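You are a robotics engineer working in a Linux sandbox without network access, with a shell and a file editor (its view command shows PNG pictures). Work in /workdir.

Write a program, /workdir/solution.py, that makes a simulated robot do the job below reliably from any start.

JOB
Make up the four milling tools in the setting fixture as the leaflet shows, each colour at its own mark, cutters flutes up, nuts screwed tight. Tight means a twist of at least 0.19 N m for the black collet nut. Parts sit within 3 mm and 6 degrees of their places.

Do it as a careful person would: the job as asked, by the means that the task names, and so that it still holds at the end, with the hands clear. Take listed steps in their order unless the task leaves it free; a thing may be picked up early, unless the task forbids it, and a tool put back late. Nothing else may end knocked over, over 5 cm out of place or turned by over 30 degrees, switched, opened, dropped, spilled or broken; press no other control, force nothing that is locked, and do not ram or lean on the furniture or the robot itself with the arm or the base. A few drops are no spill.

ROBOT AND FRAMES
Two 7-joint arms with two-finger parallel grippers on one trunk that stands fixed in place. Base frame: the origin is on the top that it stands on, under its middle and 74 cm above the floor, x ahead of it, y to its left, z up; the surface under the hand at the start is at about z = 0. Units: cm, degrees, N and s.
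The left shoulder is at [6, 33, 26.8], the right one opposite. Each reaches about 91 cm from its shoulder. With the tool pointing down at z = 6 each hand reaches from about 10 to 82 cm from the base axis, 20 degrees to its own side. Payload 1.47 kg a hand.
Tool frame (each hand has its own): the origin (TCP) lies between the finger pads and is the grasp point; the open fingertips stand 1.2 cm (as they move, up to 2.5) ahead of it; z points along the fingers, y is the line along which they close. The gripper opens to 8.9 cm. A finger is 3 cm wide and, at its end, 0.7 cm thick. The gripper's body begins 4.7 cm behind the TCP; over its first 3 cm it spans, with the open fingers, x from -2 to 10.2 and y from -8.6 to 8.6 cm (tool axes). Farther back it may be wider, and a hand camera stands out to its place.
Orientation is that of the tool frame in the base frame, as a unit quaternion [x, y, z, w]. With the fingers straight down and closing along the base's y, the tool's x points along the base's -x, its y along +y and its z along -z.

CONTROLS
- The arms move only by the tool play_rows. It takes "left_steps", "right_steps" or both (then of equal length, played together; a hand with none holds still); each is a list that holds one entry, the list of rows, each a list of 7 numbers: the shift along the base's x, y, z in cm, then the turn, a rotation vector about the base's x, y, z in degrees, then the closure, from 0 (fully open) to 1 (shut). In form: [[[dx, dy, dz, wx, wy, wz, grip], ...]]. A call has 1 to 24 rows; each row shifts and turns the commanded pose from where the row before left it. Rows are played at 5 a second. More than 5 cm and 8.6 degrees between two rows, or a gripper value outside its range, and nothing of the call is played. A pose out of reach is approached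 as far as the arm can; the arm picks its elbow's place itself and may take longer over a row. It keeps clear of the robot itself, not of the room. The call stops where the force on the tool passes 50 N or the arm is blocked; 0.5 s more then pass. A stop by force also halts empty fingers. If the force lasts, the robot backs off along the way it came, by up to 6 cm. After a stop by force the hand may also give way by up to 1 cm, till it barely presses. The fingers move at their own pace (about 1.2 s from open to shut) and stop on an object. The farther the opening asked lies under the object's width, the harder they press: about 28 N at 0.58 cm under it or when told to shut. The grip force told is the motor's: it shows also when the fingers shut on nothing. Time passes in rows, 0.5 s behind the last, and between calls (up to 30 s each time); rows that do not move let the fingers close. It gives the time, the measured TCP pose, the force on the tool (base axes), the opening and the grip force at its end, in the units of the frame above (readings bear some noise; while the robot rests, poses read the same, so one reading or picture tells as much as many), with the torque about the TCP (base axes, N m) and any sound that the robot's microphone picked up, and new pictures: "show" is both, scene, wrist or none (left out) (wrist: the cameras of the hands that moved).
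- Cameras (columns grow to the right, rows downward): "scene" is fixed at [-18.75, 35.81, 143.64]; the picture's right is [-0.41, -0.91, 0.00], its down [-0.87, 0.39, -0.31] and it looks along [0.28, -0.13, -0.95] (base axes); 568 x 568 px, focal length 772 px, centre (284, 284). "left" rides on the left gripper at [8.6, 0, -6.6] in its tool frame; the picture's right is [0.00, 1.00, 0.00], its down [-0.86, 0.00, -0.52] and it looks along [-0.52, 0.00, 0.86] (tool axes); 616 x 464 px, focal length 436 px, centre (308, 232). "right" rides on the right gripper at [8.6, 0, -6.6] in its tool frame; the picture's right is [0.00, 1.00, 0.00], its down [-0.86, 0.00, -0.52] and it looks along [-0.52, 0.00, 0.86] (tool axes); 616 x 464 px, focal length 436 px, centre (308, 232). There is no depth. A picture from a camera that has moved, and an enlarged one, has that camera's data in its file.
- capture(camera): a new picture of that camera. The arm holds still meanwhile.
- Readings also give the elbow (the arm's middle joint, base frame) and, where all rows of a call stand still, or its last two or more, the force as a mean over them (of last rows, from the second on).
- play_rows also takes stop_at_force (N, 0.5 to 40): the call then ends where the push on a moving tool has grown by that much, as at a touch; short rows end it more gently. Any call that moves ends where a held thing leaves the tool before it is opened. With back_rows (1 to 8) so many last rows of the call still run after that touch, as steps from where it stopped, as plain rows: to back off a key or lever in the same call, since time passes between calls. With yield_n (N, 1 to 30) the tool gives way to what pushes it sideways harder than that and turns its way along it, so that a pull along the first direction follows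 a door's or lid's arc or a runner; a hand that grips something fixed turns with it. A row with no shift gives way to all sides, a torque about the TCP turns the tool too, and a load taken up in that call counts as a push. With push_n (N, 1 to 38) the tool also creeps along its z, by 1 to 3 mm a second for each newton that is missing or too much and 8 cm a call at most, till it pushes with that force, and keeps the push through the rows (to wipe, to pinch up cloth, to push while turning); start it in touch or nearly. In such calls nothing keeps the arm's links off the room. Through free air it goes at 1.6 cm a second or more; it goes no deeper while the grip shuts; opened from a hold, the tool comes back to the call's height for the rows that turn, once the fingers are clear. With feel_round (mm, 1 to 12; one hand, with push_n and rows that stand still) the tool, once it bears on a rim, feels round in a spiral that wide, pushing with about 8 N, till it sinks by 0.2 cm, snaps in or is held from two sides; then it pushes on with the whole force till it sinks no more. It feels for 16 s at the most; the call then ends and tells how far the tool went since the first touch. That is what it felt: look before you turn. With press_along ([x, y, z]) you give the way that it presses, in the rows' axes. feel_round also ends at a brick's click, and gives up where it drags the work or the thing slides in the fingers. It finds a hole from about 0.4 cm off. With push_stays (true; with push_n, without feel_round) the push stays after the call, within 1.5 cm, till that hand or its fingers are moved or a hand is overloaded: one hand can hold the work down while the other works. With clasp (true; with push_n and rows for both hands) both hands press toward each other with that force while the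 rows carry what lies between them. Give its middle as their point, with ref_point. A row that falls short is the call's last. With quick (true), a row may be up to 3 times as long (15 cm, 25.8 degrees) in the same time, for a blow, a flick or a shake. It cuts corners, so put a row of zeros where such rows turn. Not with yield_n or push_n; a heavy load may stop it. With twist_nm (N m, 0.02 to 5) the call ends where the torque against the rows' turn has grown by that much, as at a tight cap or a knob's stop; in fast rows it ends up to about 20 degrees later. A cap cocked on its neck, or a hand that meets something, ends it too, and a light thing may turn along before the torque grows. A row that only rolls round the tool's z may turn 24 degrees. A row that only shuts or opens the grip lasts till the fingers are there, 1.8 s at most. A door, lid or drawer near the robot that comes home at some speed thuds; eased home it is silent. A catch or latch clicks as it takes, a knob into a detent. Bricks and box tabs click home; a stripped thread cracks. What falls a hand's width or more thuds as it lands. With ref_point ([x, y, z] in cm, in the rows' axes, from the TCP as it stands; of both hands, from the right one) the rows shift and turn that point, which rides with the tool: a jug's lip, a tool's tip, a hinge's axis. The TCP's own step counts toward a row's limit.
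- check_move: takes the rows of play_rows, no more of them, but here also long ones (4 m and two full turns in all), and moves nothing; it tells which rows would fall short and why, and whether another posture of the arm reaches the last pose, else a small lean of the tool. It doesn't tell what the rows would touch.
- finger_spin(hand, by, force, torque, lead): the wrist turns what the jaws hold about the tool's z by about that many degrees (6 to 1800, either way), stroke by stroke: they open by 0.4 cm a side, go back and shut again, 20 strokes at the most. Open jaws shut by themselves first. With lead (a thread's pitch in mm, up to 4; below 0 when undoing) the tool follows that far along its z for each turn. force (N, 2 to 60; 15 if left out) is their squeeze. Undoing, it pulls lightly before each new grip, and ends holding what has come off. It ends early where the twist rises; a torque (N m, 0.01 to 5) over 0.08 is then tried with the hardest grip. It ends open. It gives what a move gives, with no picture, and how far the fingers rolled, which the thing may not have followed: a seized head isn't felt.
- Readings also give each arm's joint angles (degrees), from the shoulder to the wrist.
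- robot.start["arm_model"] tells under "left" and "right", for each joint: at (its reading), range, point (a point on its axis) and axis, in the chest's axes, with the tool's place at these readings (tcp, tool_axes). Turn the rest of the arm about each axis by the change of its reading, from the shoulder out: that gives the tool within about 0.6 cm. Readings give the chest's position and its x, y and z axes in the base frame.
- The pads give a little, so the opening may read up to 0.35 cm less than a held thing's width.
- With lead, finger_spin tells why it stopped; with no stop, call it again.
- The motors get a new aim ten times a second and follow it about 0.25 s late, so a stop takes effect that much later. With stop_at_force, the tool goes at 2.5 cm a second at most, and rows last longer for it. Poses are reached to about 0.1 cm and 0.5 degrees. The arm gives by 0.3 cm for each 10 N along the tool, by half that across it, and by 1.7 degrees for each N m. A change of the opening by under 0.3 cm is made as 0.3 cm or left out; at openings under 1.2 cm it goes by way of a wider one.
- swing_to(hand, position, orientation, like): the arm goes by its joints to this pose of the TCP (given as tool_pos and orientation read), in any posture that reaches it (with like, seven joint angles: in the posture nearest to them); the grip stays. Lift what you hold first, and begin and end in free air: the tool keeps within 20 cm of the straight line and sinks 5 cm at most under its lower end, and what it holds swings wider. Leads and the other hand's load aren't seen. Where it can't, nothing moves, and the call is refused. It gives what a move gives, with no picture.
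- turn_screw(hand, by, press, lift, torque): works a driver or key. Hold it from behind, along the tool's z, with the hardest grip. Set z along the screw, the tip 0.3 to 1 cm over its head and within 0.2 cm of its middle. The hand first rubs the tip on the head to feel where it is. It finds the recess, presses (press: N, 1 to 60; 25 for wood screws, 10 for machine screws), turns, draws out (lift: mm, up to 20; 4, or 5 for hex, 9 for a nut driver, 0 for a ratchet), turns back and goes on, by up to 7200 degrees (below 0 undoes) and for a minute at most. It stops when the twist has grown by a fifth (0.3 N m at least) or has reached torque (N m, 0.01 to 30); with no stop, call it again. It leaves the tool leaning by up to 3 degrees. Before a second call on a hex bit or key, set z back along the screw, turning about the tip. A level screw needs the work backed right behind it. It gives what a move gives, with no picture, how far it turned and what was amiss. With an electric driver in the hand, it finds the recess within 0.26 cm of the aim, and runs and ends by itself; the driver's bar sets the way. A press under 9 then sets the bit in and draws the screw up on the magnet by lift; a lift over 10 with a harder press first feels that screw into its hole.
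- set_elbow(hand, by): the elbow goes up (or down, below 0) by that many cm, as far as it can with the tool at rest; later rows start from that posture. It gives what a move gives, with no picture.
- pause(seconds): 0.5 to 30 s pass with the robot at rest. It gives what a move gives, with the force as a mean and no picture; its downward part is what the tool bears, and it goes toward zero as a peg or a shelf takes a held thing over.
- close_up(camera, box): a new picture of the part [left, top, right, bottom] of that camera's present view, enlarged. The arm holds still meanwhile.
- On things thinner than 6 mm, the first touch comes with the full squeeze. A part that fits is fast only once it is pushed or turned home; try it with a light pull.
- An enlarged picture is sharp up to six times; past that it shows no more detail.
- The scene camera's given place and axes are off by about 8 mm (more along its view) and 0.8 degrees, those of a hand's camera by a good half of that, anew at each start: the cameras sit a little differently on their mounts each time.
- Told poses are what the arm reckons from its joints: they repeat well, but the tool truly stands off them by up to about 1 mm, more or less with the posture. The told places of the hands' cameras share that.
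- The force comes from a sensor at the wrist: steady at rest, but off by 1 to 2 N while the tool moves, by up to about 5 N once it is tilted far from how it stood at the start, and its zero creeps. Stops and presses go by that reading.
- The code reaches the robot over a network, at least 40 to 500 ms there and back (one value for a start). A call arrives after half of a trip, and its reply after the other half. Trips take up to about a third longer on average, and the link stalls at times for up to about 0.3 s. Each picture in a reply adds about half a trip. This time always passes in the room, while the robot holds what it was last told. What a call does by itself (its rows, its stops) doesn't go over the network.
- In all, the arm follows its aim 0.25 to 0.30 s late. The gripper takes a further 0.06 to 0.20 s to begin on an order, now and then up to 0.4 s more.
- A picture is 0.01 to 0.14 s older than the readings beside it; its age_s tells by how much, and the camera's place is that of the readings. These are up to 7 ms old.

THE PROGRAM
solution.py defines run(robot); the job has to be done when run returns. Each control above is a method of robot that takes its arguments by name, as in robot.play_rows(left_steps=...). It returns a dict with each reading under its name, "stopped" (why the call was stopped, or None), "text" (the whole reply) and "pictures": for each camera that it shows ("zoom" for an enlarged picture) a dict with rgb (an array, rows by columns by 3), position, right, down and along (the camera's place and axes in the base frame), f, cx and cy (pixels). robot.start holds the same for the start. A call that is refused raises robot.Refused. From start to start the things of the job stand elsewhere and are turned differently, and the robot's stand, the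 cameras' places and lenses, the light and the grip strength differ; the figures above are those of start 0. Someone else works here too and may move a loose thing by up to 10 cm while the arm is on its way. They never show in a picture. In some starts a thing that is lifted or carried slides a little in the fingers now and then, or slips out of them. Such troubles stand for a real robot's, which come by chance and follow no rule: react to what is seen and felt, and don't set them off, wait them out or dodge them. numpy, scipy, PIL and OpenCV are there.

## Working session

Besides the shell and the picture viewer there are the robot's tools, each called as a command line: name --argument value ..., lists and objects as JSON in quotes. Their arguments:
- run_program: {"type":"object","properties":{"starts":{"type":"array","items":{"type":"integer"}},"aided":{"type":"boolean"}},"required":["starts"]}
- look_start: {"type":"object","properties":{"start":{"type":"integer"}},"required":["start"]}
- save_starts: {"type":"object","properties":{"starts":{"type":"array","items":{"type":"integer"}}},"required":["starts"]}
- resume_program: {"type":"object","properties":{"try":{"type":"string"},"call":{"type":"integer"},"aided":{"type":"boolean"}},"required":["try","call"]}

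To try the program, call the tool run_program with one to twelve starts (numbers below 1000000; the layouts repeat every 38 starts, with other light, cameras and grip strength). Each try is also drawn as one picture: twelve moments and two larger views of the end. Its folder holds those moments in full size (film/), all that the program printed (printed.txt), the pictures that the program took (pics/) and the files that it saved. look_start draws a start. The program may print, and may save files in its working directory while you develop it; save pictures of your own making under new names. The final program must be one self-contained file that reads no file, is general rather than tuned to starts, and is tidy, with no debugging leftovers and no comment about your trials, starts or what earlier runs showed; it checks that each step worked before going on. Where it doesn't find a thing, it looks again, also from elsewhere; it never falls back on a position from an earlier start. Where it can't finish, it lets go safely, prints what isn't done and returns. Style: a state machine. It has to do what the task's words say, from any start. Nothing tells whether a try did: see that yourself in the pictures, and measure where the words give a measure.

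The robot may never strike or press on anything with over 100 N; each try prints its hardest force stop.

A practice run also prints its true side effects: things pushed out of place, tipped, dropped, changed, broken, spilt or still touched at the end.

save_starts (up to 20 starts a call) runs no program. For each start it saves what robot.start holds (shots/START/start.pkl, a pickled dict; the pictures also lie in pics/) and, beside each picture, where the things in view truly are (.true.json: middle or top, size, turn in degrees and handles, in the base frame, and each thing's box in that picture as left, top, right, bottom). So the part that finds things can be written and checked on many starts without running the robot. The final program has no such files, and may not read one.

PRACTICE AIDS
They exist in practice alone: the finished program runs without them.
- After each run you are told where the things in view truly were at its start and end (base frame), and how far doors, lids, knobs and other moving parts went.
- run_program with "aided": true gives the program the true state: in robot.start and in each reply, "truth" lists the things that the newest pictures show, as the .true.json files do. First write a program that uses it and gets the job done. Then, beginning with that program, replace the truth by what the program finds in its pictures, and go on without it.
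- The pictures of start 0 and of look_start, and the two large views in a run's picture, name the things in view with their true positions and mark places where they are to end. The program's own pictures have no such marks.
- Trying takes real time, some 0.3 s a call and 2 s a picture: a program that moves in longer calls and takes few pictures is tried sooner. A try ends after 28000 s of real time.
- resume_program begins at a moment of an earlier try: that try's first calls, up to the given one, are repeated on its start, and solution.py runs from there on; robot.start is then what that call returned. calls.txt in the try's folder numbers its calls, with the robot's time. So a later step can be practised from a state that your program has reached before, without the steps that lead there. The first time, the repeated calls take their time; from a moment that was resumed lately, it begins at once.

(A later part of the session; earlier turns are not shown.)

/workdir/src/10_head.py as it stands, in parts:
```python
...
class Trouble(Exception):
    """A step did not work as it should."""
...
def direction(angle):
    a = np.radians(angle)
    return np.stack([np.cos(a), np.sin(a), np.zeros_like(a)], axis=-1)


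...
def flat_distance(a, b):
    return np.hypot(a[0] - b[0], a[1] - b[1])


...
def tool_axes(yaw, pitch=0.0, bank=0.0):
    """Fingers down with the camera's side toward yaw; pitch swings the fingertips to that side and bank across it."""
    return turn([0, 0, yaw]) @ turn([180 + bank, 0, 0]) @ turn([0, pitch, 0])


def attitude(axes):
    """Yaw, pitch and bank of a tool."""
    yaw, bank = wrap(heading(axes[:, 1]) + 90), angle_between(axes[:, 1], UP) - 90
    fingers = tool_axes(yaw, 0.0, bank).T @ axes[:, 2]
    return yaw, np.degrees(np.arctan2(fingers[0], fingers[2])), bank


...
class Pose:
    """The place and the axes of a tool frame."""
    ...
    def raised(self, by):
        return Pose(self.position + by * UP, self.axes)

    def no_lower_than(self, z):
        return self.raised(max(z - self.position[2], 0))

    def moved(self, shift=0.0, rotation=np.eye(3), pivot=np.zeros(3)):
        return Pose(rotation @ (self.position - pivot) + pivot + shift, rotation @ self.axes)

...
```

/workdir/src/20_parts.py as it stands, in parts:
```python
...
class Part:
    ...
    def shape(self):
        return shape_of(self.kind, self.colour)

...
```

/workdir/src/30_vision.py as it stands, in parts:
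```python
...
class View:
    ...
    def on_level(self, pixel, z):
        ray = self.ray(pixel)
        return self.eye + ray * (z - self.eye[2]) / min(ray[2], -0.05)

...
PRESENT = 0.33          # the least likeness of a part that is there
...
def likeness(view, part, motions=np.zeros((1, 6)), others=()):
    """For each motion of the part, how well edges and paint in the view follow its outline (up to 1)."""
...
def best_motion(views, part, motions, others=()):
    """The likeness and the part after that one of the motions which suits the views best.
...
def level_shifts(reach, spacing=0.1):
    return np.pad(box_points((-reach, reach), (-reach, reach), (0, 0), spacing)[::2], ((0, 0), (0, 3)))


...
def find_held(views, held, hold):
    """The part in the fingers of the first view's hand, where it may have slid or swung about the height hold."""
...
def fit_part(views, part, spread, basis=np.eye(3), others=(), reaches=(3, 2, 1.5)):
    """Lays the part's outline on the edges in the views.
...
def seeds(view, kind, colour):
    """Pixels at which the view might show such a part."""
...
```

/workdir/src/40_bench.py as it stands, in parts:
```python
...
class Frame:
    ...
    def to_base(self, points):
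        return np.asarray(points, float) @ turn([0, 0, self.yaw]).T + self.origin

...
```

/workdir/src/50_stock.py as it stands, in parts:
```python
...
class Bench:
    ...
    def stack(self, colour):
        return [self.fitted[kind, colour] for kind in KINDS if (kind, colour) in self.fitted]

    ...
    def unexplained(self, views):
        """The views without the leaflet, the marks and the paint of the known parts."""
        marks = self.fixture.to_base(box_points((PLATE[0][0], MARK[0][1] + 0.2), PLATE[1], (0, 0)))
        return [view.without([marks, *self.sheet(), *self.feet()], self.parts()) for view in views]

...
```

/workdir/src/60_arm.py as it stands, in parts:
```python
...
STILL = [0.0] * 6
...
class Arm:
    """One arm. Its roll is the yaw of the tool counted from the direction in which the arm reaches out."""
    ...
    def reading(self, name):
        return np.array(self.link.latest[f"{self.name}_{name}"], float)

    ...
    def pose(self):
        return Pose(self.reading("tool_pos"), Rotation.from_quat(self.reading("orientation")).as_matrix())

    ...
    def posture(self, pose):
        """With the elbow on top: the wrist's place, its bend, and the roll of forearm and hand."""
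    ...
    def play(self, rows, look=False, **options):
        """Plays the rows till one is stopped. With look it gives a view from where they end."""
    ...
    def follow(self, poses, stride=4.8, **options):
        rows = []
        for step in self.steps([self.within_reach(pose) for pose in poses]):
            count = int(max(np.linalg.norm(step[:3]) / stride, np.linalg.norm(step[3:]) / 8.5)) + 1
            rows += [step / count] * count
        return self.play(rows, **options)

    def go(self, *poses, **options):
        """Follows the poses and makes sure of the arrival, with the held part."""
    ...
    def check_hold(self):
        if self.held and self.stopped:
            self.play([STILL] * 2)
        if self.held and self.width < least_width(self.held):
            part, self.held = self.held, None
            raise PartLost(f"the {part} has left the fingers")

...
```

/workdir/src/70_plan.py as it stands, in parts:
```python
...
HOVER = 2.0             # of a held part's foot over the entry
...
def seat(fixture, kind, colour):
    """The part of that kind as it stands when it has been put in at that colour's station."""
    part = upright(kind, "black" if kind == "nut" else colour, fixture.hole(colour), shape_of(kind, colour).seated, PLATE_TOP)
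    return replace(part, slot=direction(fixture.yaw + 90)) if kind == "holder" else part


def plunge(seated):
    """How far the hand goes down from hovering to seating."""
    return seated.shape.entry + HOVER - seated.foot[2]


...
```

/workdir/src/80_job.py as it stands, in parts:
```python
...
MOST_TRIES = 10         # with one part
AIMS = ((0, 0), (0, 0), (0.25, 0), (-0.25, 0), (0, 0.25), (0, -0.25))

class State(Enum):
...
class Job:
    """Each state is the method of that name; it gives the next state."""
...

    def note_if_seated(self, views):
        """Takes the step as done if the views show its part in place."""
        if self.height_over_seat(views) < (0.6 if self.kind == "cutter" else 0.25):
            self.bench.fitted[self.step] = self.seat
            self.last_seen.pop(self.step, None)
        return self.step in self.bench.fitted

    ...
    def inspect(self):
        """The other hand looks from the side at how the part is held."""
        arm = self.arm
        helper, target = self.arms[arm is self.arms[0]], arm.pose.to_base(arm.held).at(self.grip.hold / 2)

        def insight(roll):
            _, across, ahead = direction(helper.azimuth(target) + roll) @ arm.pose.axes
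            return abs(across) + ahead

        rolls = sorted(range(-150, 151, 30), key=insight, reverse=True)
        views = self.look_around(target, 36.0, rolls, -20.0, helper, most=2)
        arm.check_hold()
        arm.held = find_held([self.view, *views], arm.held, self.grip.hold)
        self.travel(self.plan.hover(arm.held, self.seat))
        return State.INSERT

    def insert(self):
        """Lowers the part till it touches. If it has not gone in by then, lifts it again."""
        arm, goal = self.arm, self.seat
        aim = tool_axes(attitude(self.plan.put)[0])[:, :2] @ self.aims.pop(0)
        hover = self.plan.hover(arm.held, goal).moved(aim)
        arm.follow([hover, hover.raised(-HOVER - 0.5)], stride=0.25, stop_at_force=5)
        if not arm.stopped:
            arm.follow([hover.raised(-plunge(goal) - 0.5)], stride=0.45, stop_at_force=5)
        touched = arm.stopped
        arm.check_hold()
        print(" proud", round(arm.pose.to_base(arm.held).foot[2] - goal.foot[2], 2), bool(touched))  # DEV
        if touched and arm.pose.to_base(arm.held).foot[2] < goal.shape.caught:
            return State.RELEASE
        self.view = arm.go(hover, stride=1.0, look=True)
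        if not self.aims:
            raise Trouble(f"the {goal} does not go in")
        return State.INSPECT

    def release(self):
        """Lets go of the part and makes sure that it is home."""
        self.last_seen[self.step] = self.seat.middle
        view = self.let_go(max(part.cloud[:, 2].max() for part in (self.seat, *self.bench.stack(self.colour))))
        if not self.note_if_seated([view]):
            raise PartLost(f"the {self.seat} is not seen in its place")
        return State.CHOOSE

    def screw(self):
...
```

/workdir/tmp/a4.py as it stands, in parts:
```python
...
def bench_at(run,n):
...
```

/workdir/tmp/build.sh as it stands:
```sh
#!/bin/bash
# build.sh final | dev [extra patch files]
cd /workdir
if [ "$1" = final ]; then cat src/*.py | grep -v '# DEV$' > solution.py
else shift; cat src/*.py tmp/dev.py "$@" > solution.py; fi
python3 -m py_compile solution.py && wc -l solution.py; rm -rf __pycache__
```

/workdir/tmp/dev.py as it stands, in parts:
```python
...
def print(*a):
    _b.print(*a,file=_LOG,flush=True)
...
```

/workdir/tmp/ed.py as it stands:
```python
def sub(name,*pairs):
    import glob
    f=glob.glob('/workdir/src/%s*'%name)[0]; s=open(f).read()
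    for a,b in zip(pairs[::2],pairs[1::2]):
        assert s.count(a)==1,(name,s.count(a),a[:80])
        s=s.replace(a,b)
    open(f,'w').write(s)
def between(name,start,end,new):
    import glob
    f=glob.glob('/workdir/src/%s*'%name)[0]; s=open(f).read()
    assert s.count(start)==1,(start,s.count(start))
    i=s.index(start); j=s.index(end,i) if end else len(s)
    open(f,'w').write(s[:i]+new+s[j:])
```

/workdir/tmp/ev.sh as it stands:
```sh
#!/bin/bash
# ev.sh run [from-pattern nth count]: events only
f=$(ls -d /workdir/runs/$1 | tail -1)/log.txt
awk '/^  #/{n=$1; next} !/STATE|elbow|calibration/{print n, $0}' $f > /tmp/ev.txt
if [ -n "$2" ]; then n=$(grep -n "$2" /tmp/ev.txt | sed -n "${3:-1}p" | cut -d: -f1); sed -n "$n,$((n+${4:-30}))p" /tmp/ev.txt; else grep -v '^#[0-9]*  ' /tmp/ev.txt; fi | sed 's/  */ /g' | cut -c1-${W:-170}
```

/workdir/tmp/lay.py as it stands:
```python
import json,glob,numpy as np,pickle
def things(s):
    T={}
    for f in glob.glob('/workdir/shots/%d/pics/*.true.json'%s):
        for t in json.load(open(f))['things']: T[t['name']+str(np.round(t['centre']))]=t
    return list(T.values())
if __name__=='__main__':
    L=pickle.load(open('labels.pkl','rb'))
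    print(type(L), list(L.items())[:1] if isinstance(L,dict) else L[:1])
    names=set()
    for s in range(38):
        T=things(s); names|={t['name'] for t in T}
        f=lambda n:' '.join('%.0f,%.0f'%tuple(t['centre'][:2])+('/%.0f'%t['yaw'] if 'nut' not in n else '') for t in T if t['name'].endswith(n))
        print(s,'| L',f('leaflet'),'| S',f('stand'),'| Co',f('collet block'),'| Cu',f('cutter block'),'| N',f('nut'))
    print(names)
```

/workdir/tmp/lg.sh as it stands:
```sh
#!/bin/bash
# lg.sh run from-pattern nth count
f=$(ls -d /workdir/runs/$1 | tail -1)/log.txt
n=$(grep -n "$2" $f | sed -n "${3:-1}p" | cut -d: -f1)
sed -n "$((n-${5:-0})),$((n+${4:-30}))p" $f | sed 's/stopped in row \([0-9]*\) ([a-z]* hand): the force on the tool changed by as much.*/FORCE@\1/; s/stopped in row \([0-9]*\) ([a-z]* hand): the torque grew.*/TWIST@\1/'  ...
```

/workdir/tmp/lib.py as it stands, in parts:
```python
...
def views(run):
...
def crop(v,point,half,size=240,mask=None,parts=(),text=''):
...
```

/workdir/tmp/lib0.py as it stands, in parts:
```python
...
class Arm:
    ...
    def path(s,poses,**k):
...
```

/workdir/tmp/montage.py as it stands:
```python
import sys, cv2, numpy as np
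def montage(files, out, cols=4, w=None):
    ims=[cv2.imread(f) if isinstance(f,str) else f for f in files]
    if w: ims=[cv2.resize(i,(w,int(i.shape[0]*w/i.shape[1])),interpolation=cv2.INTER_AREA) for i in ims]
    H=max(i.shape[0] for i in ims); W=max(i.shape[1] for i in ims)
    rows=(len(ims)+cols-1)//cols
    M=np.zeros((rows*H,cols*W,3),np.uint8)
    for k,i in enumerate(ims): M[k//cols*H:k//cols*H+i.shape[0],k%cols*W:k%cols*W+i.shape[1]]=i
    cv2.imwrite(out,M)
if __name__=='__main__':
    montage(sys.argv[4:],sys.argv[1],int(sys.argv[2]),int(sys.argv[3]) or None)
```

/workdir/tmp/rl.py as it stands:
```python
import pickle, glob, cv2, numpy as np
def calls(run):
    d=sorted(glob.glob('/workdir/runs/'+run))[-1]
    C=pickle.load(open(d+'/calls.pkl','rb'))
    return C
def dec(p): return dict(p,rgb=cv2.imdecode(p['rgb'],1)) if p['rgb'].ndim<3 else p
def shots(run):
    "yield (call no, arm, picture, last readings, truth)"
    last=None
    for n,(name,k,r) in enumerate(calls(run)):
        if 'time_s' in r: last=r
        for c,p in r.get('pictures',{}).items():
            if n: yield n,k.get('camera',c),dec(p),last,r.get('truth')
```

```bash
cd /workdir; cat > tmp/p_feel.py <<'E'
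def survey(s):
    arm=s.arm=s.arms[1]; arm.opening=0.0; home=Pose(np.array([29.03,-1.42,23.92]),tool_axes(60.,0.))
    def tr():
        T=_SPY.capture(camera='right')['truth']; return [(t['centre'],t['tilt']) for t in T if t['name'] in('red milling cutter','red collet')]
    def down(dx,dy):
        h=home.moved(np.array([dx,dy,0]))
        arm.follow([arm.pose.no_lower_than(home.position[2]-1.3),h.raised(-1.3)],stride=1.0)
        arm.follow([h.raised(-1.3),h.raised(-2.6)],stride=.25,stop_at_force=5)
        return h
    for dx,dy in [(0,0),(.08,0),(-.08,0),(0,.08),(0,-.08),(.16,0),(-.16,0),(0,.16),(0,-.16)]:
        h=down(dx,dy); a=(arm.pose.position-home.position).round(2); st=bool(arm.stopped)
        if st: arm.follow([arm.pose.raised(-.9)],stride=.15,stop_at_force=14)
        _b.print('hard',dx,dy,a,st,(arm.pose.position-home.position).round(2),bool(arm.stopped),arm.reading('force'))
    _b.print(tr())
    for dx,dy in [(.08,0),(0,.08),(.16,0),(-.16,0),(0,.16),(0,-.16)]:
        h=down(dx,dy); a=(arm.pose.position-home.position).round(2); st=bool(arm.stopped)
        if st: arm.play([STILL]*6,push_n=5,yield_n=1,press_along=[0,0,-1])
        _b.print('yield',dx,dy,a,st,(arm.pose.position-home.position).round(2),bool(arm.stopped),arm.reading('force'),np.round(attitude(arm.pose.axes),1))
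    _b.print(tr())
    for dx,dy in [(.08,0),(0,.08),(.16,0),(-.16,0),(0,.16),(0,-.16)]:
        h=down(dx,dy); a=(arm.pose.position-home.position).round(2); st=bool(arm.stopped)
        ring=np.vstack([np.zeros(3),.12*direction(np.arange(0,361,45.)),np.zeros(3)])
        if st: arm.play([[*d,0,0,0] for d in np.diff(ring,axis=0)],push_n=3,press_along=[0,0,-1])
        _b.print('circle',dx,dy,a,st,(arm.pose.position-home.position).round(2),bool(arm.stopped),arm.reading('force'),np.round(attitude(arm.pose.axes),1))
    _b.print(tr())
    return State.DONE
Job.survey=survey
Job.report=lambda s:0
E
tmp/build.sh dev tmp/p_feel.py
```

```text
2124 solution.py
```

resume_program --try "028_start168" --call 218 --aided true

```text
start 168: the program ran to its end; ended at 645 s after 60 calls; force stops 0; side effects: tool cutter red is still touched; picture: runs/030_start168/film.png
truly, at the start (base frame, cm): red tool holder middle [26.8, 23.5, 6.8], turned -49.0 degrees; red collet middle [33.9, -46.8, 2.3], turned -88.0 degrees; red milling cutter middle [46.6, -57.3, 4.8], turned -77.0 degrees; yellow tool holder middle [18.1, 21.1, 6.8], turned -114.0 degrees; yellow collet middle [34.3, -57.6, 2.3], turned -88.0 degrees; yellow milling cutter middle [44.2, -46.8, 4.8], turned -77.0 degrees; green tool holder middle [29.2, 14.8, 6.8], turned -4.0 degrees; green collet middle [33.7, -41.4, 2.3], turned -88.0 degrees; green milling cutter middle [45.4, -52.1, 4.8], turned -77.0 degrees; blue tool holder middle [20.6, 12.4, 6.8], turned -64.0 degrees; blue collet middle [34.1, -52.2, 2.3], turned -88.0 degrees; blue milling cutter middle [43.0, -41.6, 4.8], turned -77.0 degrees; black collet nut middle [16.9, -27.2, 1.3], turned 58.0 degrees; black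 collet nut middle [25.7, -42.7, 1.3], turned 98.0 degrees; black collet nut middle [22.0, -59.8, 1.3], turned 85.0 degrees; holder stand middle [23.7, 17.9, 3.9], turned -74.0 degrees
truly, at the end (base frame, cm): red tool holder middle [29.0, -1.5, 6.8], turned -90.0 degrees; red collet middle [29.0, -1.5, 12.3], turned -11.0 degrees; red milling cutter middle [28.9, -2.1, 17.6], turned 8.0 degrees; yellow tool holder middle [29.0, -10.5, 6.8], turned -89.0 degrees; yellow collet middle [29.1, -10.5, 12.3], turned 0.0 degrees; yellow milling cutter middle [44.2, -46.8, 4.8], turned -77.0 degrees; green tool holder middle [29.0, -19.5, 6.8], turned -90.0 degrees; green collet middle [29.1, -19.5, 12.3], turned -45.0 degrees; blue tool holder middle [29.0, -28.5, 6.8], turned -89.0 degrees; blue collet middle [29.1, -28.5, 12.3], turned -43.0 degrees; blue milling cutter middle [43.0, -41.5, 4.8], turned -77.0 degrees; black collet nut middle [16.9, -27.2, 1.3], turned 58.0 degrees; black collet nut middle [25.7, -42.7, 1.3], turned 98.0 degrees; black collet nut middle [22.0, -59.8, 1.3], turned 85.0 degrees; holder stand middle [23.7, 17.9, 3.9], turned -74.0 degrees; leaflet middle [53.1, -10.9, 13.3], turned -88.0 degrees
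hard 0 0 [ 0.1   0.   -2.61] False [ 0.1   0.   -2.61] False [-0.5  0.4  0.5]
hard 0.08 0 [ 0.07  0.02 -2.63] False [ 0.07  0.02 -2.63] False [-0.5  0.1  0.4]
hard -0.08 0 [-0.03  0.02 -2.62] False [-0.03  0.02 -2.62] False [-0.1  0.5  0.6]
hard 0 0.08 [ 0.02  0.08 -2.61] False [ 0.02  0.08 -2.61] False [-0.1  0.4  0.3]
hard 0 -0.08 [ 0.   -0.06 -2.61] False [ 0.   -0.06 -2.61] False [-0.8  1.5  0.1]
hard 0.16 0 [ 0.1   0.04 -2.14] True [ 0.1  -0.01 -3.02] False [-0.8  0.6  0.3]
hard -0.16 0 [-0.2  -0.04 -2.58] False [-0.2  -0.04 -2.58] False [1.3 0.4 0.4]
hard 0 0.16 [ 0.04  0.17 -2.06] True [ 0.02  0.19 -2.96] False [0.1 0.4 0.5]
hard 0 -0.16 [ 0.07 -0.12 -2.  ] True [ 0.16  0.08 -2.01] False [-1.2  1.4 14.2]
[([29.0, -1.5, 12.3], 0), ([29.2, -1.6, 18.0], 5)]
yield 0.08 0 [ 0.08 -0.06 -2.  ] True [ 0.08 -0.04 -2.01] False [0.  0.9 4.1] [60.1 -0.1  0.1]
yield 0 0.08 [-0.06  0.12 -2.03] True [ 0.    0.19 -2.04] False [-0.3  0.9  4.1] [60.1 -0.1  0.1]
yield 0.16 0 [ 0.17  0.   -2.02] True [ 0.16 -0.02 -2.03] False [0.3 1.  4.2] [59.7  0.3 -0. ]
yield -0.16 0 [-0.08  0.08 -2.04] True [-0.07  0.08 -2.05] False [-0.3  0.2  5.7] [60.2 -0.2 -0. ]
yield 0 0.16 [ 0.01  0.2  -2.05] True [ 0.04  0.24 -2.06] False [-0.4  1.2  4.2] [60.3 -0.1  0.1]
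yield 0 -0.16 [ 0.07 -0.13 -2.05] True [ 0.08 -0.14 -2.05] False [-0.3  0.3  4.5] [59.7  0.3 -0. ]
[([29.0, -1.5, 12.3], 0), ([29.0, -1.9, 18.0], 9)]
circle 0.08 0 [ 0.08  0.02 -2.05] True [ 0.13  0.01 -2.06] False [-0.4  1.   3.7] [59.7  0.1  0.2]
circle 0 0.08 [-0.02  0.07 -2.07] True [ 0.    0.09 -2.07] False [0.5 0.3 1.9] [59.6 -0.3  0. ]
circle 0.16 0 [ 0.19  0.04 -2.08] True [ 0.18  0.06 -2.09] False [-0.8  0.6  3.8] [60.1  0.2  0.1]
circle -0.16 0 [-0.08 -0.01 -2.08] True [-0.09 -0.01 -2.09] False [-0.1  0.8  3.3] [59.9  0.1  0.1]
circle 0 0.16 [ 0.03  0.17 -2.1 ] True [ 0.04  0.2  -2.1 ] False [-0.2  0.6  3.8] [59.9  0.1  0.1]
circle 0 -0.16 [ 0.12 -0.2  -2.14] True [ 0.09 -0.25 -2.46] False [-0.5 -0.3  0.4] [60.3 -0.3  0. ]
[([29.0, -1.5, 12.3], 0), ([28.9, -2.1, 17.6], 14)]
REAL 133 CPU 0
```

```bash
cd /workdir/tmp; cat ed.py; cat > e.py <<'E'
from ed import *
sub('80','''AIMS = ((0, 0), (0, 0), (0.25, 0), (-0.25, 0), (0, 0.25), (0, -0.25))''','''AIMS = ((0, 0), (0, 0), (0.15, 0), (-0.15, 0), (0, 0.15), (0, -0.15))''')
sub('80','''    def note_if_seated(self, views):''','''    def station_offset(self, view):
        """How far off its reckoned place the view shows the collet of the station at hand, if there is one."""
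        if ("collet", self.colour) not in self.bench.fitted:
            return np.zeros(3)
        arm, collet = self.arm, seat(self.arm.fixture, "collet", self.colour)
        others = [arm.pose.to_base(arm.held), *(part for part in self.bench.stack(self.colour) if part.kind != "collet")]
        _, found = best_motion([view], collet, level_shifts(0.3, 0.05), others)
        found = fit_part([view], found, (0.1, 0.1, 0.001, 0.01, 0.01, 0.01), others=others)
        print(" station", (found.foot - collet.foot).round(2), likeness(view, found, others=others).round(2))  # DEV
        return (found.foot - collet.foot) * (likeness(view, found, others=others)[0] > PRESENT)

    def note_if_seated(self, views):''')
sub('80','''        arm.check_hold()
        arm.held = find_held(''','''        arm.check_hold()
        for view in views:
            view.eye += self.station_offset(self.view) - self.station_offset(view)
        arm.held = find_held(''')
between('80','    def insert(self):','    def release(self):','''    def insert(self):
        """Lowers the part till it touches. If it has not gone in by then, lifts it again."""
        arm, goal = self.arm, self.seat

        def foot_height():
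            return arm.pose.to_base(arm.held).foot[2]

        aim = self.station_offset(self.view) + tool_axes(attitude(self.plan.put)[0])[:, :2] @ self.aims.pop(0)
        hover = self.plan.hover(arm.held, goal).moved(aim)
        home = hover.raised(-plunge(goal) - 0.5)
        arm.follow([hover, hover.raised(-HOVER - 0.5)], stride=0.25, stop_at_force=5)
        if not arm.stopped:
            arm.follow([home], stride=0.45, stop_at_force=5)
        if self.kind == "cutter" and goal.foot[2] + 0.7 < foot_height() < goal.shape.entry - 0.06:     # it binds in the bore
            arm.follow([home.raised(-0.5)], stride=0.25, stop_at_force=14)
        touched = arm.stopped
        arm.check_hold()
        print(" proud", round(foot_height() - goal.foot[2], 2), bool(touched))  # DEV
        if touched and foot_height() < goal.shape.caught:
            return State.RELEASE
        self.view = arm.go(hover, stride=1.0, look=True)
        if not self.aims:
            raise Trouble(f"the {goal} does not go in")
        return State.INSPECT

''')
E
python3 e.py; cat > i3.py <<'E'
from lib import *
import sys,glob,os
for run in ('028_start168','028_start172','028_start183'):
    for x in views(run):
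        if x['kind'] in('cutter','nut') and x['state'] in('carry','insert','inspect') and x['held'] is not None:
            v=x['view']; c=x['colour']; C0=None
            a=x['arm']; r=x['r']; pose=Pose(np.array(r[a+'_tool_pos']),Rotation.from_quat(r[a+'_orientation']).as_matrix())
            if x['cam']==a: fx=x['fixture']
            held=pose.to_base(x['held']); st=seat(fx,'collet',c)
            if flat_distance(held.foot,st.foot)>1: continue
            others=[held]+[p for (k,cc),p in x['fitted'].items() if cc==c and k!='collet']
            al,f0=best_motion([v],st,level_shifts(.3,.05),others)
            f=fit_part([v],f0,(0.1,0.1,0.001,.01,.01,.01),others=others)
            print(run[-3:],x['n'],x['cam'][0],c[:3],x['kind'][:3],x['state'][:4],(f0.foot-st.foot)[:2].round(2),(f.foot-st.foot)[:2].round(2),likeness(v,f,others=others).round(2),end=' |\n'[2*(x['n']%2):][:2])
E
python3 i3.py
```

```text
def sub(name,*pairs):
    import glob
    f=glob.glob('/workdir/src/%s*'%name)[0]; s=open(f).read()
    for a,b in zip(pairs[::2],pairs[1::2]):
        assert s.count(a)==1,(name,s.count(a),a[:80])
        s=s.replace(a,b)
    open(f,'w').write(s)
def between(name,start,end,new):
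    import glob
    f=glob.glob('/workdir/src/%s*'%name)[0]; s=open(f).read()
    assert s.count(start)==1,(start,s.count(start))
    i=s.index(start); j=s.index(end,i) if end else len(s)
    open(f,'w').write(s[:i]+new+s[j:])
168 215 r red cut carr [0.05 0.  ] [0.04 0.03] [0.83]
168 218 r red cut inse [ 0.   -0.05] [ 0.   -0.01] [0.83] |168 223 l red cut insp [ 0.15 -0.15] [ 0.11 -0.13] [0.86]
168 232 r red cut inse [0.05 0.  ] [ 0.04 -0.01] [0.87] |168 235 l red cut insp [ 0.1 -0.2] [ 0.1  -0.18] [0.88]
168 237 l red cut insp [ 0.05 -0.1 ] [ 0.09 -0.11] [0.87]
168 243 r red cut inse [ 0.   -0.05] [ 0.02 -0.01] [0.86]
168 246 l red cut insp [ 0.1 -0.2] [ 0.08 -0.14] [0.87] |168 248 l red cut insp [ 0.05 -0.1 ] [ 0.08 -0.13] [0.87] |168 254 r red cut inse [0. 0.] [ 0.01 -0.01] [0.89] |168 257 l red cut insp [ 0.1 -0.2] [ 0.09 -0.16] [0.86]
168 259 l red cut insp [ 0.05 -0.1 ] [ 0.09 -0.1 ] [0.87]
168 265 r red cut inse [0. 0.] [ 0.01 -0.01] [0.89]
168 268 l red cut insp [ 0.1  -0.15] [ 0.09 -0.14] [0.87] |168 270 l red cut insp [ 0.1 -0.1] [ 0.13 -0.1 ] [0.88] |168 276 r red cut inse [0. 0.] [0.01 0.01] [0.92] |168 342 r red cut carr [0. 0.] [0.02 0.  ] [0.27] |168 344 l red cut insp [ 0.15 -0.15] [ 0.09 -0.11] [0.85] |168 346 l red cut insp [0.1 0. ] [ 0.13 -0.07] [0.76] |168 360 r yel cut carr [0.05 0.05] [0.04 0.03] [0.85] |168 372 r gre cut carr [0.05 0.05] [0.03 0.05] [0.78] |168 384 r blu cut carr [0. 0.] [-0.    0.02] [0.76] |168 387 r blu cut inse [0. 0.] [0.01 0.01] [0.73]
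168 390 l blu cut insp [ 0.  -0.1] [ 0.03 -0.1 ] [0.9] |168 392 l blu cut insp [ 0.   -0.05] [ 0.03 -0.11] [0.88] |168 438 l red nut carr [0.05 0.05] [0.03 0.04] [0.81] |172 198 r red cut carr [ 0.05 -0.1 ] [ 0.05 -0.07] [0.85] |172 201 r red cut inse [ 0.05 -0.1 ] [ 0.05 -0.07] [0.83]
172 204 l red cut insp [ 0.1 -0.1] [ 0.1  -0.09] [0.87] |172 206 l red cut insp [ 0.1  -0.15] [ 0.12 -0.14] [0.89] |172 212 r red cut inse [ 0.05 -0.05] [ 0.07 -0.05] [0.83] |172 215 l red cut insp [ 0.15 -0.15] [ 0.13 -0.13] [0.87]
172 217 l red cut insp [ 0.1 -0.1] [ 0.12 -0.12] [0.88]
172 222 r red cut inse [ 0.05 -0.05] [ 0.06 -0.05] [0.82] |172 225 l red cut insp [ 0.2  -0.15] [ 0.16 -0.16] [0.85]
172 234 r red cut inse [ 0.05 -0.1 ] [ 0.07 -0.07] [0.85] |172 237 l red cut insp [ 0.2 -0.2] [ 0.17 -0.18] [0.87]
172 246 r red cut inse [ 0.   -0.05] [ 0.03 -0.04] [0.82] |172 249 l red cut insp [ 0.25 -0.2 ] [ 0.15 -0.17] [0.87]
172 258 r red cut inse [ 0.05 -0.05] [ 0.04 -0.05] [0.86] |172 299 r red cut carr [0.15 0.1 ] [0.17 0.1 ] [0.29]
172 301 l red cut insp [ 0.1 -0.1] [ 0.1  -0.09] [0.86]
172 303 l red cut insp [ 0.15 -0.1 ] [ 0.11 -0.08] [0.89]
172 319 r yel cut carr [0.   0.05] [-0.01  0.07] [0.81]
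172 332 r gre cut carr [ 0.05 -0.05] [ 0.08 -0.03] [0.83] |172 346 r blu cut carr [0.05 0.  ] [0.02 0.  ] [0.72] |172 349 r blu cut inse [0. 0.] [0.   0.01] [0.72]
172 352 l blu cut insp [ 0.   -0.15] [ 0.   -0.16] [0.89] |172 354 l blu cut insp [ 0.   -0.15] [-0.   -0.12] [0.9] |172 413 r red nut carr [ 0.   -0.15] [ 0.02 -0.12] [0.8]
183 158 r red cut carr [0.1  0.05] [0.11 0.09] [0.8] |183 163 l red cut insp [0.  0.1] [-0.02  0.1 ] [0.83]
183 181 r yel cut carr [ 0.05 -0.05] [ 0.05 -0.03] [0.8]
183 193 r gre cut carr [-0.05  0.  ] [-0.02  0.04] [0.75]
183 205 r blu cut carr [ 0.1  -0.05] [ 0.11 -0.05] [0.72]
183 277 r red nut carr [0. 0.] [0.03 0.  ] [0.81]
183 325 r yel nut carr [ 0.   -0.05] [ 0.02 -0.03] [0.71]
183 368 r gre nut carr [ 0.   -0.05] [ 0.03 -0.02] [0.69] |183 412 r blu nut carr [0.1 0. ] [ 0.11 -0.02] [0.71] |
```

```bash
cd /workdir/tmp; W=200 ./ev.sh 028_start163 'out of reach' 1 26; J=1 W=230 ./lg.sh 028_start163 'out of reach' 1 0 7; J=1 W=230 ./lg.sh 028_start183 'out of reach' 1 0 5;  J=1 W=230 ./lg.sh 028_start183 'out of reach' 2 0 5
```

```text
#319 approach: the right hand did not get there: out of reach
#320 truth black collet nut [29.0, 8.6, 13.0] 96.0 0
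#320 truth black collet nut [15.8, -31.7, 1.3] 94.0 0
#320 truth black collet nut [17.5, -38.6, 1.3] 73.0 0
#325 leads [ 16. -32. 1.]
#329 leaflet [ 32. -5. -17.9] -0.01 0.0
#329 leads [ 17. -30. 8.] 2.0@16,-32,2 2.0@16,-32,2
#337 leaflet [ 32. -8. -23.9] 0.03 0.0
#337 leads [ 17. -55. 8.] 3.1@16,-32,1 3.1@16,-32,1 3.0@16,-31,1 1.5@16,-34,1 2.0@40,-71,1 2.0@40,-71,1 1.7@22,-71,15 1.7@22,-72,15
#345 examine black nut [ 43.72 -68.54 2.88] 90 [ 0.63 -0.02 -0.05 -0.06]
#357 examine black nut [ 44.12 -68.95 0.58] 76 [0.36 0.32 0.3 0.21 0.15 0.15 0.06 0.01 0. ]
#372 leaflet [ 31. -25.4 18.1] 0.16 0.09
#372 leads [17. -5. 8.] 2.0@16,-32,2 2.0@16,-32,2 2.0@16,-31,2
#381 leaflet [50. -7.1 1.9] 1.56 1.53
#381 leads [ 43. -30. 8.] 4.0@16,-31,1 3.9@16,-31,1 3.9@16,-31,1 3.9@16,-31,1 3.9@16,-32,1 3.9@16,-31,1 3.8@16,-31,1 3.7@16,-31,2
#389 leaflet [ 33.5 -7. -17.9] 0.07 0.06
#389 leads [ 43. -55. 8.] 2.9@50,-69,3 2.8@49,-69,3 2.8@49,-69,3 2.8@50,-70,3 2.6@50,-69,3 2.2@50,-69,3 1.6@45,-69,1 1.6@46,-69,2
#397 examine black nut [ 51.8 -73.69 0.26] 92 [ 0.63 0.08 0.01 -0.01]
#409 examine black nut [ 45.93 -72.88 1.63] 101 [ 0.54 0.49 0.11 0.06 0.06 0.05 0.04 0.01 -0.03]
#417 examine black nut [ 48.04 -73.26 -0.74] 99 [0.48 0.45 0.08 0.07]
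#427 examine black nut [ 50.77 -68.85 2.56] 93 [ 0.62 0.17 0.11 0.04 0.03 0.01 -0. -0.01 -0.06]
#435 examine black nut [ 4.801e+01 -7.133e+01 7.000e-02] 125 [ 0.66 0.08 -0. -0.01]
#442 examine black nut [ 48.2 -73.63 -1.48] 92 [0.65 0.54 0.34 0.22 0.15 0.14 0.11]
#454 examine black nut [ 57.63 -69.62 8.17] 118 [ 0.55 0.01 -0.01 -0.06 -0.08]
#455 examine black nut [ 57.63 -69.62 8.17] 118 [ 0.55 0.01 -0.01 -0.06 -0.08]
#455 examine black nut [ 57.63 -69.62 8.17] 118 [ 0.55 0.01 -0.01 -0.06 -0.08]
#457 n.py", line 1855, in search
 STATE APPROACH nut yellow
  #315 check_move  left hand would fall short: row 9, 10, 11, 12, 13 (row 9: the arm would meet the other arm; short by 7.1 cm and 20.0 degrees; another posture of the arm reaches the last pose)
 rejected left 4.6 [ 15. -30.   0.] [ 60. -30.   0.] False
  #316 21 l 786.2 25.05,65.86,37.96 yp 29.8,0.1 F 0.3,0.2,0.2 Tz 0.01 w 6.2 0.1 j -22,-22,-29,110,-10,89,-20
  #317 check_move  every row is in reach
 plan black nut [ 15.74 -31.54  -0.  ] 0 0.0 right cost 6.6 hold 1.3 w 4.2 [ 15. -30.   0.] [ 60. -30.   0.] None
  #318 17 r 790.8 15.94,-31.51,10.72 yp 15.0,-30.1 F -0.8,-0.9,0.4 Tz -0.06 w 5.4 0.2 j -19,-47,35,171,18,82,-22
  #319 7 r 791.9 16,-31.49,10.45 yp 14.9,-30.1 F -0.7,-0.9,0.5 Tz -0.06 w 5.4 0.0 j -19,-47,36,171,18,82,-22 right hand out of reach, approached as far as the arm can: row 2 (row 2: the arm would meet the robot's body; short by 0.
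 STATE CHOOSE cutter blue
 STATE APPROACH nut red
  #211 check_move  every row is in reach
 plan black nut [ 17.87 -35.25  -0.  ] 0 0.0 right cost 7.9 hold 1.3 w 4.2 [-75. -40.   0.] [ 15. -40.   0.] None
  #212 11 r 518.8 17.96,-35.7,12.2 yp -74.6,-40.5 F 0.4,0.1,0.3 Tz -0.01 w 5.35 0.1 j -37,-33,-11,168,13,81,24
  #213 10 r 520.6 18.07,-35.79,9.88 yp -75.1,-39.7 F 0.8,0,0.7 Tz 0.02 w 5.35 0.1 j -37,-30,-11,170,14,75,22 right hand out of reach, approached as far as the arm can: row 6 (row 6: the arm would meet the robot's body; short by 0.
 STATE APPROACH nut red
  #211 check_move  every row is in reach
 plan black nut [ 17.87 -35.25  -0.  ] 0 0.0 right cost 7.9 hold 1.3 w 4.2 [-75. -40.   0.] [ 15. -40.   0.] None
  #212 11 r 518.8 17.96,-35.7,12.2 yp -74.6,-40.5 F 0.4,0.1,0.3 Tz -0.01 w 5.35 0.1 j -37,-33,-11,168,13,81,24
  #213 10 r 520.6 18.07,-35.79,9.88 yp -75.1,-39.7 F 0.8,0,0.7 Tz 0.02 w 5.35 0.1 j -37,-30,-11,170,14,75,22 right hand out of reach, approached as far as the arm can: row 6 (row 6: the arm would meet the robot's body; short by 0.
approach: the right hand did not get there: out of reach
```

```bash
cd /workdir/tmp; cat a4.py h2.py | head -70; cat > i4.py <<'E'
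from lib import *
class L: pass
for run,ns in (('028_start163',(318,319)),('028_start183',range(211,276))):
    C=calls(run)
    for n in ns:
        name,k,r=C[n]
        if 'time_s' not in r or not ('right_steps' in k) or r['right_tool_pos'][2]>14: continue
        l=L(); l.latest=r; a=Arm(l,'right'); p=a.pose
        st=[np.linalg.norm(a.posture(p.raised(z-p.position[2]))[0]-a.shoulder) for z in (p.position[2],8,6,4,2.5)]
        print(n,r['ctx']['state'],p.position,np.round(attitude(p.axes)),np.round(r['right_joint angles']),np.round(st,1),[t[60:210] for t in r['text'].split('\n') if 'reach' in t])
E
python3 i4.py; ./ev.sh 028_start183 'plan black' 1 22 | grep -v truth
```

```text
from lib import *
import sys
class L: latest={'chest position':[0,0,26.8]}
def bench_at(run,n):
    V=views(run); x=[y for y in V if y['n']<=n][-1]; first=[y for y in V if y['loose']][0]
    C=calls(run); ctx=[r['ctx'] for _,_,r in C[n+1:] if 'ctx' in r][0]
    b=Bench(); b.fixture=x['fixture']; b.leaflet=x['leaflet']; b.fitted={k:P(q) for k,q in ctx['fitted'].items()}
    b.racks=[rack_top([p for p in first['loose'] if p.kind==k]) for k in KINDS[:3]]
    for q in ctx['loose']: b.add(P(q))
    arms=[Arm(L,n) for n in('left','right')]
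    for a in arms: a.fixture=b.fixture
    return b,arms,ctx['kind'],ctx['colour']
f=lambda D:'%3d %s %5.1f %3.0f>%3.0f b%d h%.1f w%.1f %s'%(len(D),D[0].arm.name[0],D[0].cost,D[0].grip.pitch,attitude(D[0].put)[1],D[0].grip.bank,D[0].grip.hold,D[0].grip.width,'A'*D[0].grip.aslant+'o'*abs(D[0].grip.offset>0 or D[0].grip.offset<0)) if D else '  NONE             '
def show(b,arms,p,st):
    t=time.time(); pl=Planner(arms,b,p,st); D=sorted(pl.direct(p),key=lambda q:q.cost)
    R=sorted(pl.stopovers(False) or pl.stopovers(True),key=lambda q:q.cost) if not D or D[0].cost>9 else None
    print(p.colour[0]+p.kind[:3],'%3.0f'%p.tilt,'fl %4.1f'%p.floor,'%5.1f%5.0f'%tuple(b.fixture.to_local(p.middle)[:2]),'%4.0f'%heading(p.axis),f(D),'' if R is None else '| '+f(R)+' %.0fs'%(time.time()-t),flush=True)
if __name__=='__main__':
  for run,n in (('026_start125',362),('026_start125',450),('026_start129',888),('026_start131',820),('026_start130',745)):
    b,arms,k,c=bench_at(run,n)
    for p in b.loose:
        if p.kind==k and p.colour in (c,'black'): show(b,arms,p,c)
from lib import *
from lay import things
import sys,os,re
class L: latest={'chest position':[0,0,26.8]}
W=pickle.load(open('worlds.pkl','rb')) if os.path.exists('worlds.pkl') else {}
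for d in sorted(glob.glob('../runs/*'),reverse=True):
    s=int(d.split('start')[1])%38
    if s in W or not os.path.exists(d+'/calls.pkl'): continue
    try: cal=calls(os.path.basename(d))[0][2].get('cal')
    except Exception: continue
    if cal and cal.get('leaflet') and cal['left'][2]: W[s]=(cal['left'][2],cal['leaflet'])
pickle.dump(W,open('worlds.pkl','wb'))
def world(s):
    b=Bench(); b.fixture=Fixture(*W[s][0]); b.leaflet=Frame(*W[s][1])
    b.loose=[replace(p,floor=p.shape.rack,slot=p.slot if p.kind=='holder' else None) for p in map(tpart,things(s)) if p]
    b.racks=[rack_top([p for p in b.loose if p.kind==k]) for k in KINDS[:3] if any(p.kind==k for p in b.loose)]
    arms=[Arm(L,n) for n in('left','right')]
    for a in arms: a.fixture=b.fixture
    return b,arms
if __name__=='__main__':
  print(len(W),sorted(set(range(38))-set(W)))
  for s in sorted(W):
    b,arms=world(s); o='%2d'%s
    for k,c in product(KINDS,COLOURS):
        st=seat(b.fixture,k,c); P=sorted([p for p in b.loose if (p.kind,p.colour)==(k,st.colour)],key=lambda p:flat_distance(p.foot,st.foot))
        if P:
            D=sorted(Planner(arms,b,P[0],c).direct(P[0]),key=lambda q:q.cost); b.forget(P[0])
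            if not D: o+=' %s%s NONE'%(c[0],k[:2])
            elif D[0].cost>3: q=D[0]; o+=' %s%s %s %.0f r%.0f %.0f/%.0f>%.0f;'%(c[0],k[:2],q.arm.name[0],q.cost,flat_distance(P[0].foot,q.arm.base),wrap(q.grip.yaw-q.arm.azimuth(P[0].foot)),q.grip.pitch,wrap(attitude(q.put)[0]-q.arm.azimuth(st.foot)))
        b.fitted[k,c]=st
        if k=='nut':
            w=min(free_sweep(a,b,c) for a in arms)
            if w[2]-w[1]<150: o+=' SWEEP %s %.0f'%(c[0],w[2]-w[1])
    print(o,flush=True)
318 ['approach'] [ 15.94 -31.51  10.72] [ 15. -30.  -0.] [-19. -47.  35. 171.  18.  82. -22.] [18.2 17.  16.4 16.  15.8] []
319 ['approach'] [ 16.   -31.49  10.45] [ 15. -30.  -0.] [-19. -47.  36. 171.  18.  82. -22.] [18.2 17.1 16.5 16.  15.9] ["ow 2 (row 2: the arm would meet the robot's body; short by 0.5 cm and 0.0 degrees)"]
212 ['approach'] [ 17.96 -35.7   12.2 ] [-75. -41.  -0.] [-37. -33. -11. 168.  13.  81.  24.] [20.4 19.  18.7 18.6 18.7] []
213 ['approach'] [ 18.07 -35.79   9.88] [-75. -40.   0.] [-37. -30. -11. 170.  14.  75.  22.] [19.3 18.8 18.4 18.3 18.4] ["ow 6 (row 6: the arm would meet the robot's body; short by 0.5 cm and 0.0 degrees)"]
215 ['recover'] [ 18.06 -35.78   9.87] [-75. -40.   0.] [-37. -30. -11. 170.  14.  75.  22.] [19.3 18.8 18.4 18.3 18.4] []
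251 ['approach'] [ 17.92 -35.9    8.33] [-17. -30.  14.] [-17. -27. -11. 169.   3.  70. -14.] [19.7 19.6 19.1 18.8 18.7] []
252 ['grasp'] [ 17.86 -35.89   3.86] [-17. -30.  14.] [-16. -16. -12. 171.   5.  57. -17.] [18.7 19.5 19.  18.7 18.6] []
253 ['grasp'] [ 17.77 -35.88   3.65] [-17. -30.  14.] [-16. -16. -12. 171.   5.  56. -17.] [18.6 19.4 18.9 18.6 18.5] []
254 ['grasp'] [ 17.91 -35.92   3.68] [-17. -30.  14.] [-15. -16. -12. 171.   5.  57. -17.] [18.7 19.5 19.  18.7 18.6] []
255 ['grasp'] [ 17.87 -35.89   5.23] [-17. -30.  14.] [-16. -20. -11. 171.   4.  61. -16.] [18.9 19.5 19.  18.7 18.6] []
256 ['carry'] [ 43.98 -59.33   7.66] [-30. -30.   0.] [-23.  34. -13.  95.   5.  82.  -8.] [52.5 52.5 52.3 52.2 52.1] []
257 ['carry'] [ 44.02 -59.17   6.83] [-30. -30.  -0.] [-22.  35. -13.  96.   5.  80.  -8.] [52.1 52.3 52.  51.9 51.9] []
258 ['lay_down'] [ 44.11 -59.31   4.17] [-30. -30.   0.] [-23.  38. -13.  96.   5.  77.  -8.] [52.2 52.5 52.3 52.2 52.1] []
259 ['lay_down'] [ 44.11 -59.3    4.16] [-30. -30.   0.] [-23.  38. -13.  96.   5.  77.  -8.] [52.2 52.5 52.3 52.2 52.1] []
260 ['lay_down'] [ 44.03 -59.25   8.1 ] [-30. -30.   0.] [-23.  34. -13.  95.   5.  82.  -8.] [52.4 52.4 52.2 52.1 52. ] []
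270 ['approach'] [ 10.71 -46.92   8.18] [-120.  -30.   -0.] [-45. -44. -55. 170. -19.  68.  48.] [19.1 19.1 18.6 18.3 18.2] []
271 ['grasp'] [ 10.61 -46.86   3.72] [-120.  -30.    0.] [-38. -33. -66. 172. -20.  54.  44.] [18.  18.9 18.3 18.1 18. ] []
272 ['grasp'] [ 10.63 -46.93   3.6 ] [-120.  -30.   -0.] [-37. -32. -67. 171. -20.  54.  43.] [18.2 19.1 18.6 18.3 18.2] []
273 ['grasp'] [ 10.62 -46.95   3.6 ] [-120.  -30.   -0.] [-37. -32. -67. 171. -20.  54.  43.] [18.3 19.1 18.6 18.3 18.2] []
274 ['grasp'] [ 10.6  -46.88   5.09] [-120.  -30.    0.] [-41. -36. -62. 171. -20.  59.  45.] [18.4 19.1 18.5 18.3 18.2] []
#211 plan black nut [ 17.87 -35.25 -0. ] 0 0.0 right cost 7.9 hold 1.3 w 4.2 [-75. -40. 0.] [ 15. -40. 0.] None
#213 approach: the right hand did not get there: out of reach
#220 examine black nut [ 17.82 -35.23 1.33] 0 [0.89 0.86]
#221 rejected right 8.2 [-75. -40. 0.] [ 15. -40. 0.] False
#222 rejected right 12.8 [-60. -40. 0.] [ 15. -40. 0.] False
#224 rejected left 8.5 [-142. 15. -7.] [-90. 15. 0.] True
#225 plan black nut [ 1.781e+01 -3.523e+01 3.000e-02] 0 0.0 left cost 8.7 hold 1.3 w 4.2 [-17. -10. -7.] [-60. -10. 0.] [14. 14. 1.]
#229 locate black nut 0.79 [0.05 0.05 0. ]
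#230 grasp: the left hand did not get there: out of reach
#248 examine black nut [ 17.85 -35.26 1.41] 0 [0.9 0.86 0.86]
#249 rejected right 7.6 [-75. -40. 0.] [ 15. -40. 0.] False
#250 plan black nut [ 17.84 -35.26 0.11] 0 0.0 right cost 12.1 hold 1.3 w 4.2 [-17. -30. 14.] [-30. -30. 0.] [ 44. -59. 1.]
#251 locate black nut 0.73 [ 0.05 -0.05 0. ]
#252 locate black nut 0.75 [ 0.05 -0.05 -0. ]
#268 examine black nut [ 43.67 -59.12 1.31] 0 [0.92 0.92 0.88 0.86]
```

```bash
cd /workdir/tmp; W=170 ./lg.sh 028_start163 '#321 ' 1 9 0; J=1 W=330 ./lg.sh 028_start183 '#230 ' 1 0 3; cat > i5.py <<'E'
from lib import *
from a4 import bench_at
V=[x for x in views('028_start163') if 321<x['n']<=325]
b,arms,k,c=bench_at('028_start163',325)
pt=np.array([15.8,-31.7,1.3]); ims=[]
bl=b.unexplained([x['view'] for x in V])
for x,v in zip(V,bl):
    ims.append(crop(v,pt,8,300,'black',text=str(x['n']))); print(x['n'],[v.on_level(s,1.5).round() for s in seeds(v,'nut','black')])
montage(ims,'m.jpg',4)
E
python3 i5.py; python3 - <<'E'
import sys; sys.path.insert(0,'/workdir/tmp')
import os; os.chdir('/workdir/tmp')
from lay import things
import numpy as np
for s in range(38):
    o=[(round(float(min(np.hypot(t['centre'][0]-6,abs(t['centre'][1])-33),99)),1),t['name'][-6:],t['centre'][:2]) for t in things(s) if t['name'].split()[-1] in('nut','collet','cutter','holder')]
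    o=[a for a in sorted(o) if a[0]<16.5]
    if o: print(s,o)
E
```

```text
  #321 1 r 793.7 16.01,-31.49,10.46 yp 14.9,-30.1 F -0.7,-0.8,0.5 Tz -0.05 w 7.4 0.0
  #322 6 r 795.6 15.98,-31.48,17.96 yp 14.9,-30.0 F -0.7,-0.8,0.5 Tz -0.07 w 7.4 0.1
 STATE CHOOSE nut yellow
 STATE SEARCH nut yellow
  #323 15 r 799.5 24.98,-65.91,37.99 yp -29.8,0.1 F 0.1,-0.4,0.5 Tz 0.0 w 8.88 0.1
  #324 check_move  left hand would fall short: row 9, 10 (row 9: the arm would meet the other arm; short by 8.0 cm and 0.0 degrees; no clear posture reaches the last pose
  #325 1 l 802.1 24.98,65.93,37.97 yp 30.3,0.1 F 0.4,0.5,0.2 Tz 0.01 w 8.88 0.0
 leads [ 16. -32.   1.]
  #326 check_move  every row is in reach
  #327 19 r 806.9 22.07,-23.98,31.08 yp 50.3,10.0 F 0.6,-0.4,0.5 Tz 0.01 w 8.88 0.1
  #229 5 l 561.9 17.94,-34.94,7.95 yp -16.9,-9.9 F 0.7,0.9,-0.5 Tz 0.0 w 5.35 0.1 j -77,-67,122,58,65,81,36
 locate black nut 0.79 [0.05 0.05 0.  ]
 STATE GRASP nut red
  #230 12 l 565.4 17.95,-35.01,4.56 yp -16.9,-9.9 F 0.6,0.8,-0.2 Tz 0.0 w 5.35 0.0 j -96,-57,167,62,26,63,47 left hand out of reach, approached as far as the arm can: row 9 (row 9: the arm would meet the other arm; short by 0.5 cm and 0.0 degrees)
322 [array([ 15., -32.,   2.]), array([-13., -49.,   2.]), array([ -9., -75.,   2.]), array([-28.,  -8.,   2.]), array([-11., -72.,   2.]), array([-11., -72.,   2.]), array([-21., -53.,   2.]), array([-17., -67.,   2.]), array([-19., -66.,   2.]), array([-40., -16.,   2.]), array([-85.,   3.,   2.])]
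0 [(11.8, 'et nut', [17.0, -28.8])]
1 [(14.3, 'et nut', [20.3, -33.1])]
2 [(13.5, 'et nut', [15.2, -23.1])]
3 [(12.1, 'et nut', [17.6, -29.5]), (14.0, 'holder', [19.8, 35.3]), (14.3, 'et nut', [19.4, -38.0])]
4 [(14.1, 'et nut', [12.8, -20.7])]
5 [(13.9, 'et nut', [18.4, -39.3]), (14.2, 'et nut', [11.8, -20.0]), (14.2, 'holder', [20.2, 33.5]), (16.0, 'et nut', [21.9, -31.0])]
6 [(12.1, 'et nut', [18.1, -33.2]), (13.8, 'et nut', [17.3, -25.1])]
7 [(11.2, 'et nut', [15.7, -38.5]), (16.3, 'et nut', [16.2, -20.3])]
8 [(13.1, 'et nut', [17.8, -38.7]), (15.1, 'et nut', [19.4, -26.1])]
9 [(13.3, 'et nut', [14.7, -23.0]), (15.9, 'et nut', [21.3, -28.7])]
10 [(12.5, 'cutter', [18.2, 30.1]), (13.9, 'cutter', [19.7, 35.3])]
11 [(9.9, 'et nut', [15.8, -31.7]), (12.8, 'et nut', [17.5, -38.6])]
12 [(12.2, 'et nut', [16.7, -27.2]), (13.7, 'et nut', [11.3, -20.4])]
13 [(14.6, 'et nut', [20.1, -29.2])]
15 [(14.9, 'et nut', [20.4, -29.0]), (15.7, 'et nut', [14.4, -19.7])]
16 [(11.6, 'et nut', [13.1, -42.2]), (12.3, 'et nut', [16.9, -27.2])]
17 [(12.3, 'et nut', [16.6, -26.7]), (16.2, 'et nut', [19.3, -42.2])]
18 [(11.6, 'et nut', [16.6, -37.8]), (14.5, 'et nut', [11.3, -19.5]), (14.7, 'holder', [20.7, 34.2])]
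20 [(12.4, 'et nut', [18.4, -31.9]), (16.1, 'et nut', [12.7, -47.6])]
21 [(13.6, 'et nut', [18.9, -28.8])]
22 [(13.1, 'et nut', [13.8, -22.5]), (13.6, 'et nut', [19.6, -33.6])]
24 [(13.9, 'et nut', [19.4, -29.4])]
25 [(11.8, 'et nut', [10.0, -21.9])]
26 [(13.0, 'et nut', [18.1, -28.2]), (14.9, 'et nut', [13.1, -19.9])]
27 [(11.5, 'et nut', [17.5, -32.1]), (14.9, 'et nut', [15.2, -21.3])]
28 [(10.0, 'et nut', [12.8, -25.7])]
29 [(14.0, 'et nut', [18.2, -26.1])]
30 [(15.0, 'et nut', [18.3, -41.6])]
31 [(12.1, 'et nut', [17.9, -35.2]), (14.5, 'et nut', [10.8, -46.7])]
32 [(10.6, 'et nut', [12.6, -24.7])]
34 [(12.7, 'et nut', [16.7, -26.1])]
35 [(12.1, 'et nut', [8.2, -21.1]), (15.4, 'et nut', [19.8, -26.1])]
36 [(14.7, 'et nut', [13.0, -20.1])]
37 [(11.3, 'et nut', [14.7, -40.2]), (15.6, 'et nut', [19.5, -25.2]), (16.3, 'et nut', [22.2, -35.1])]
```

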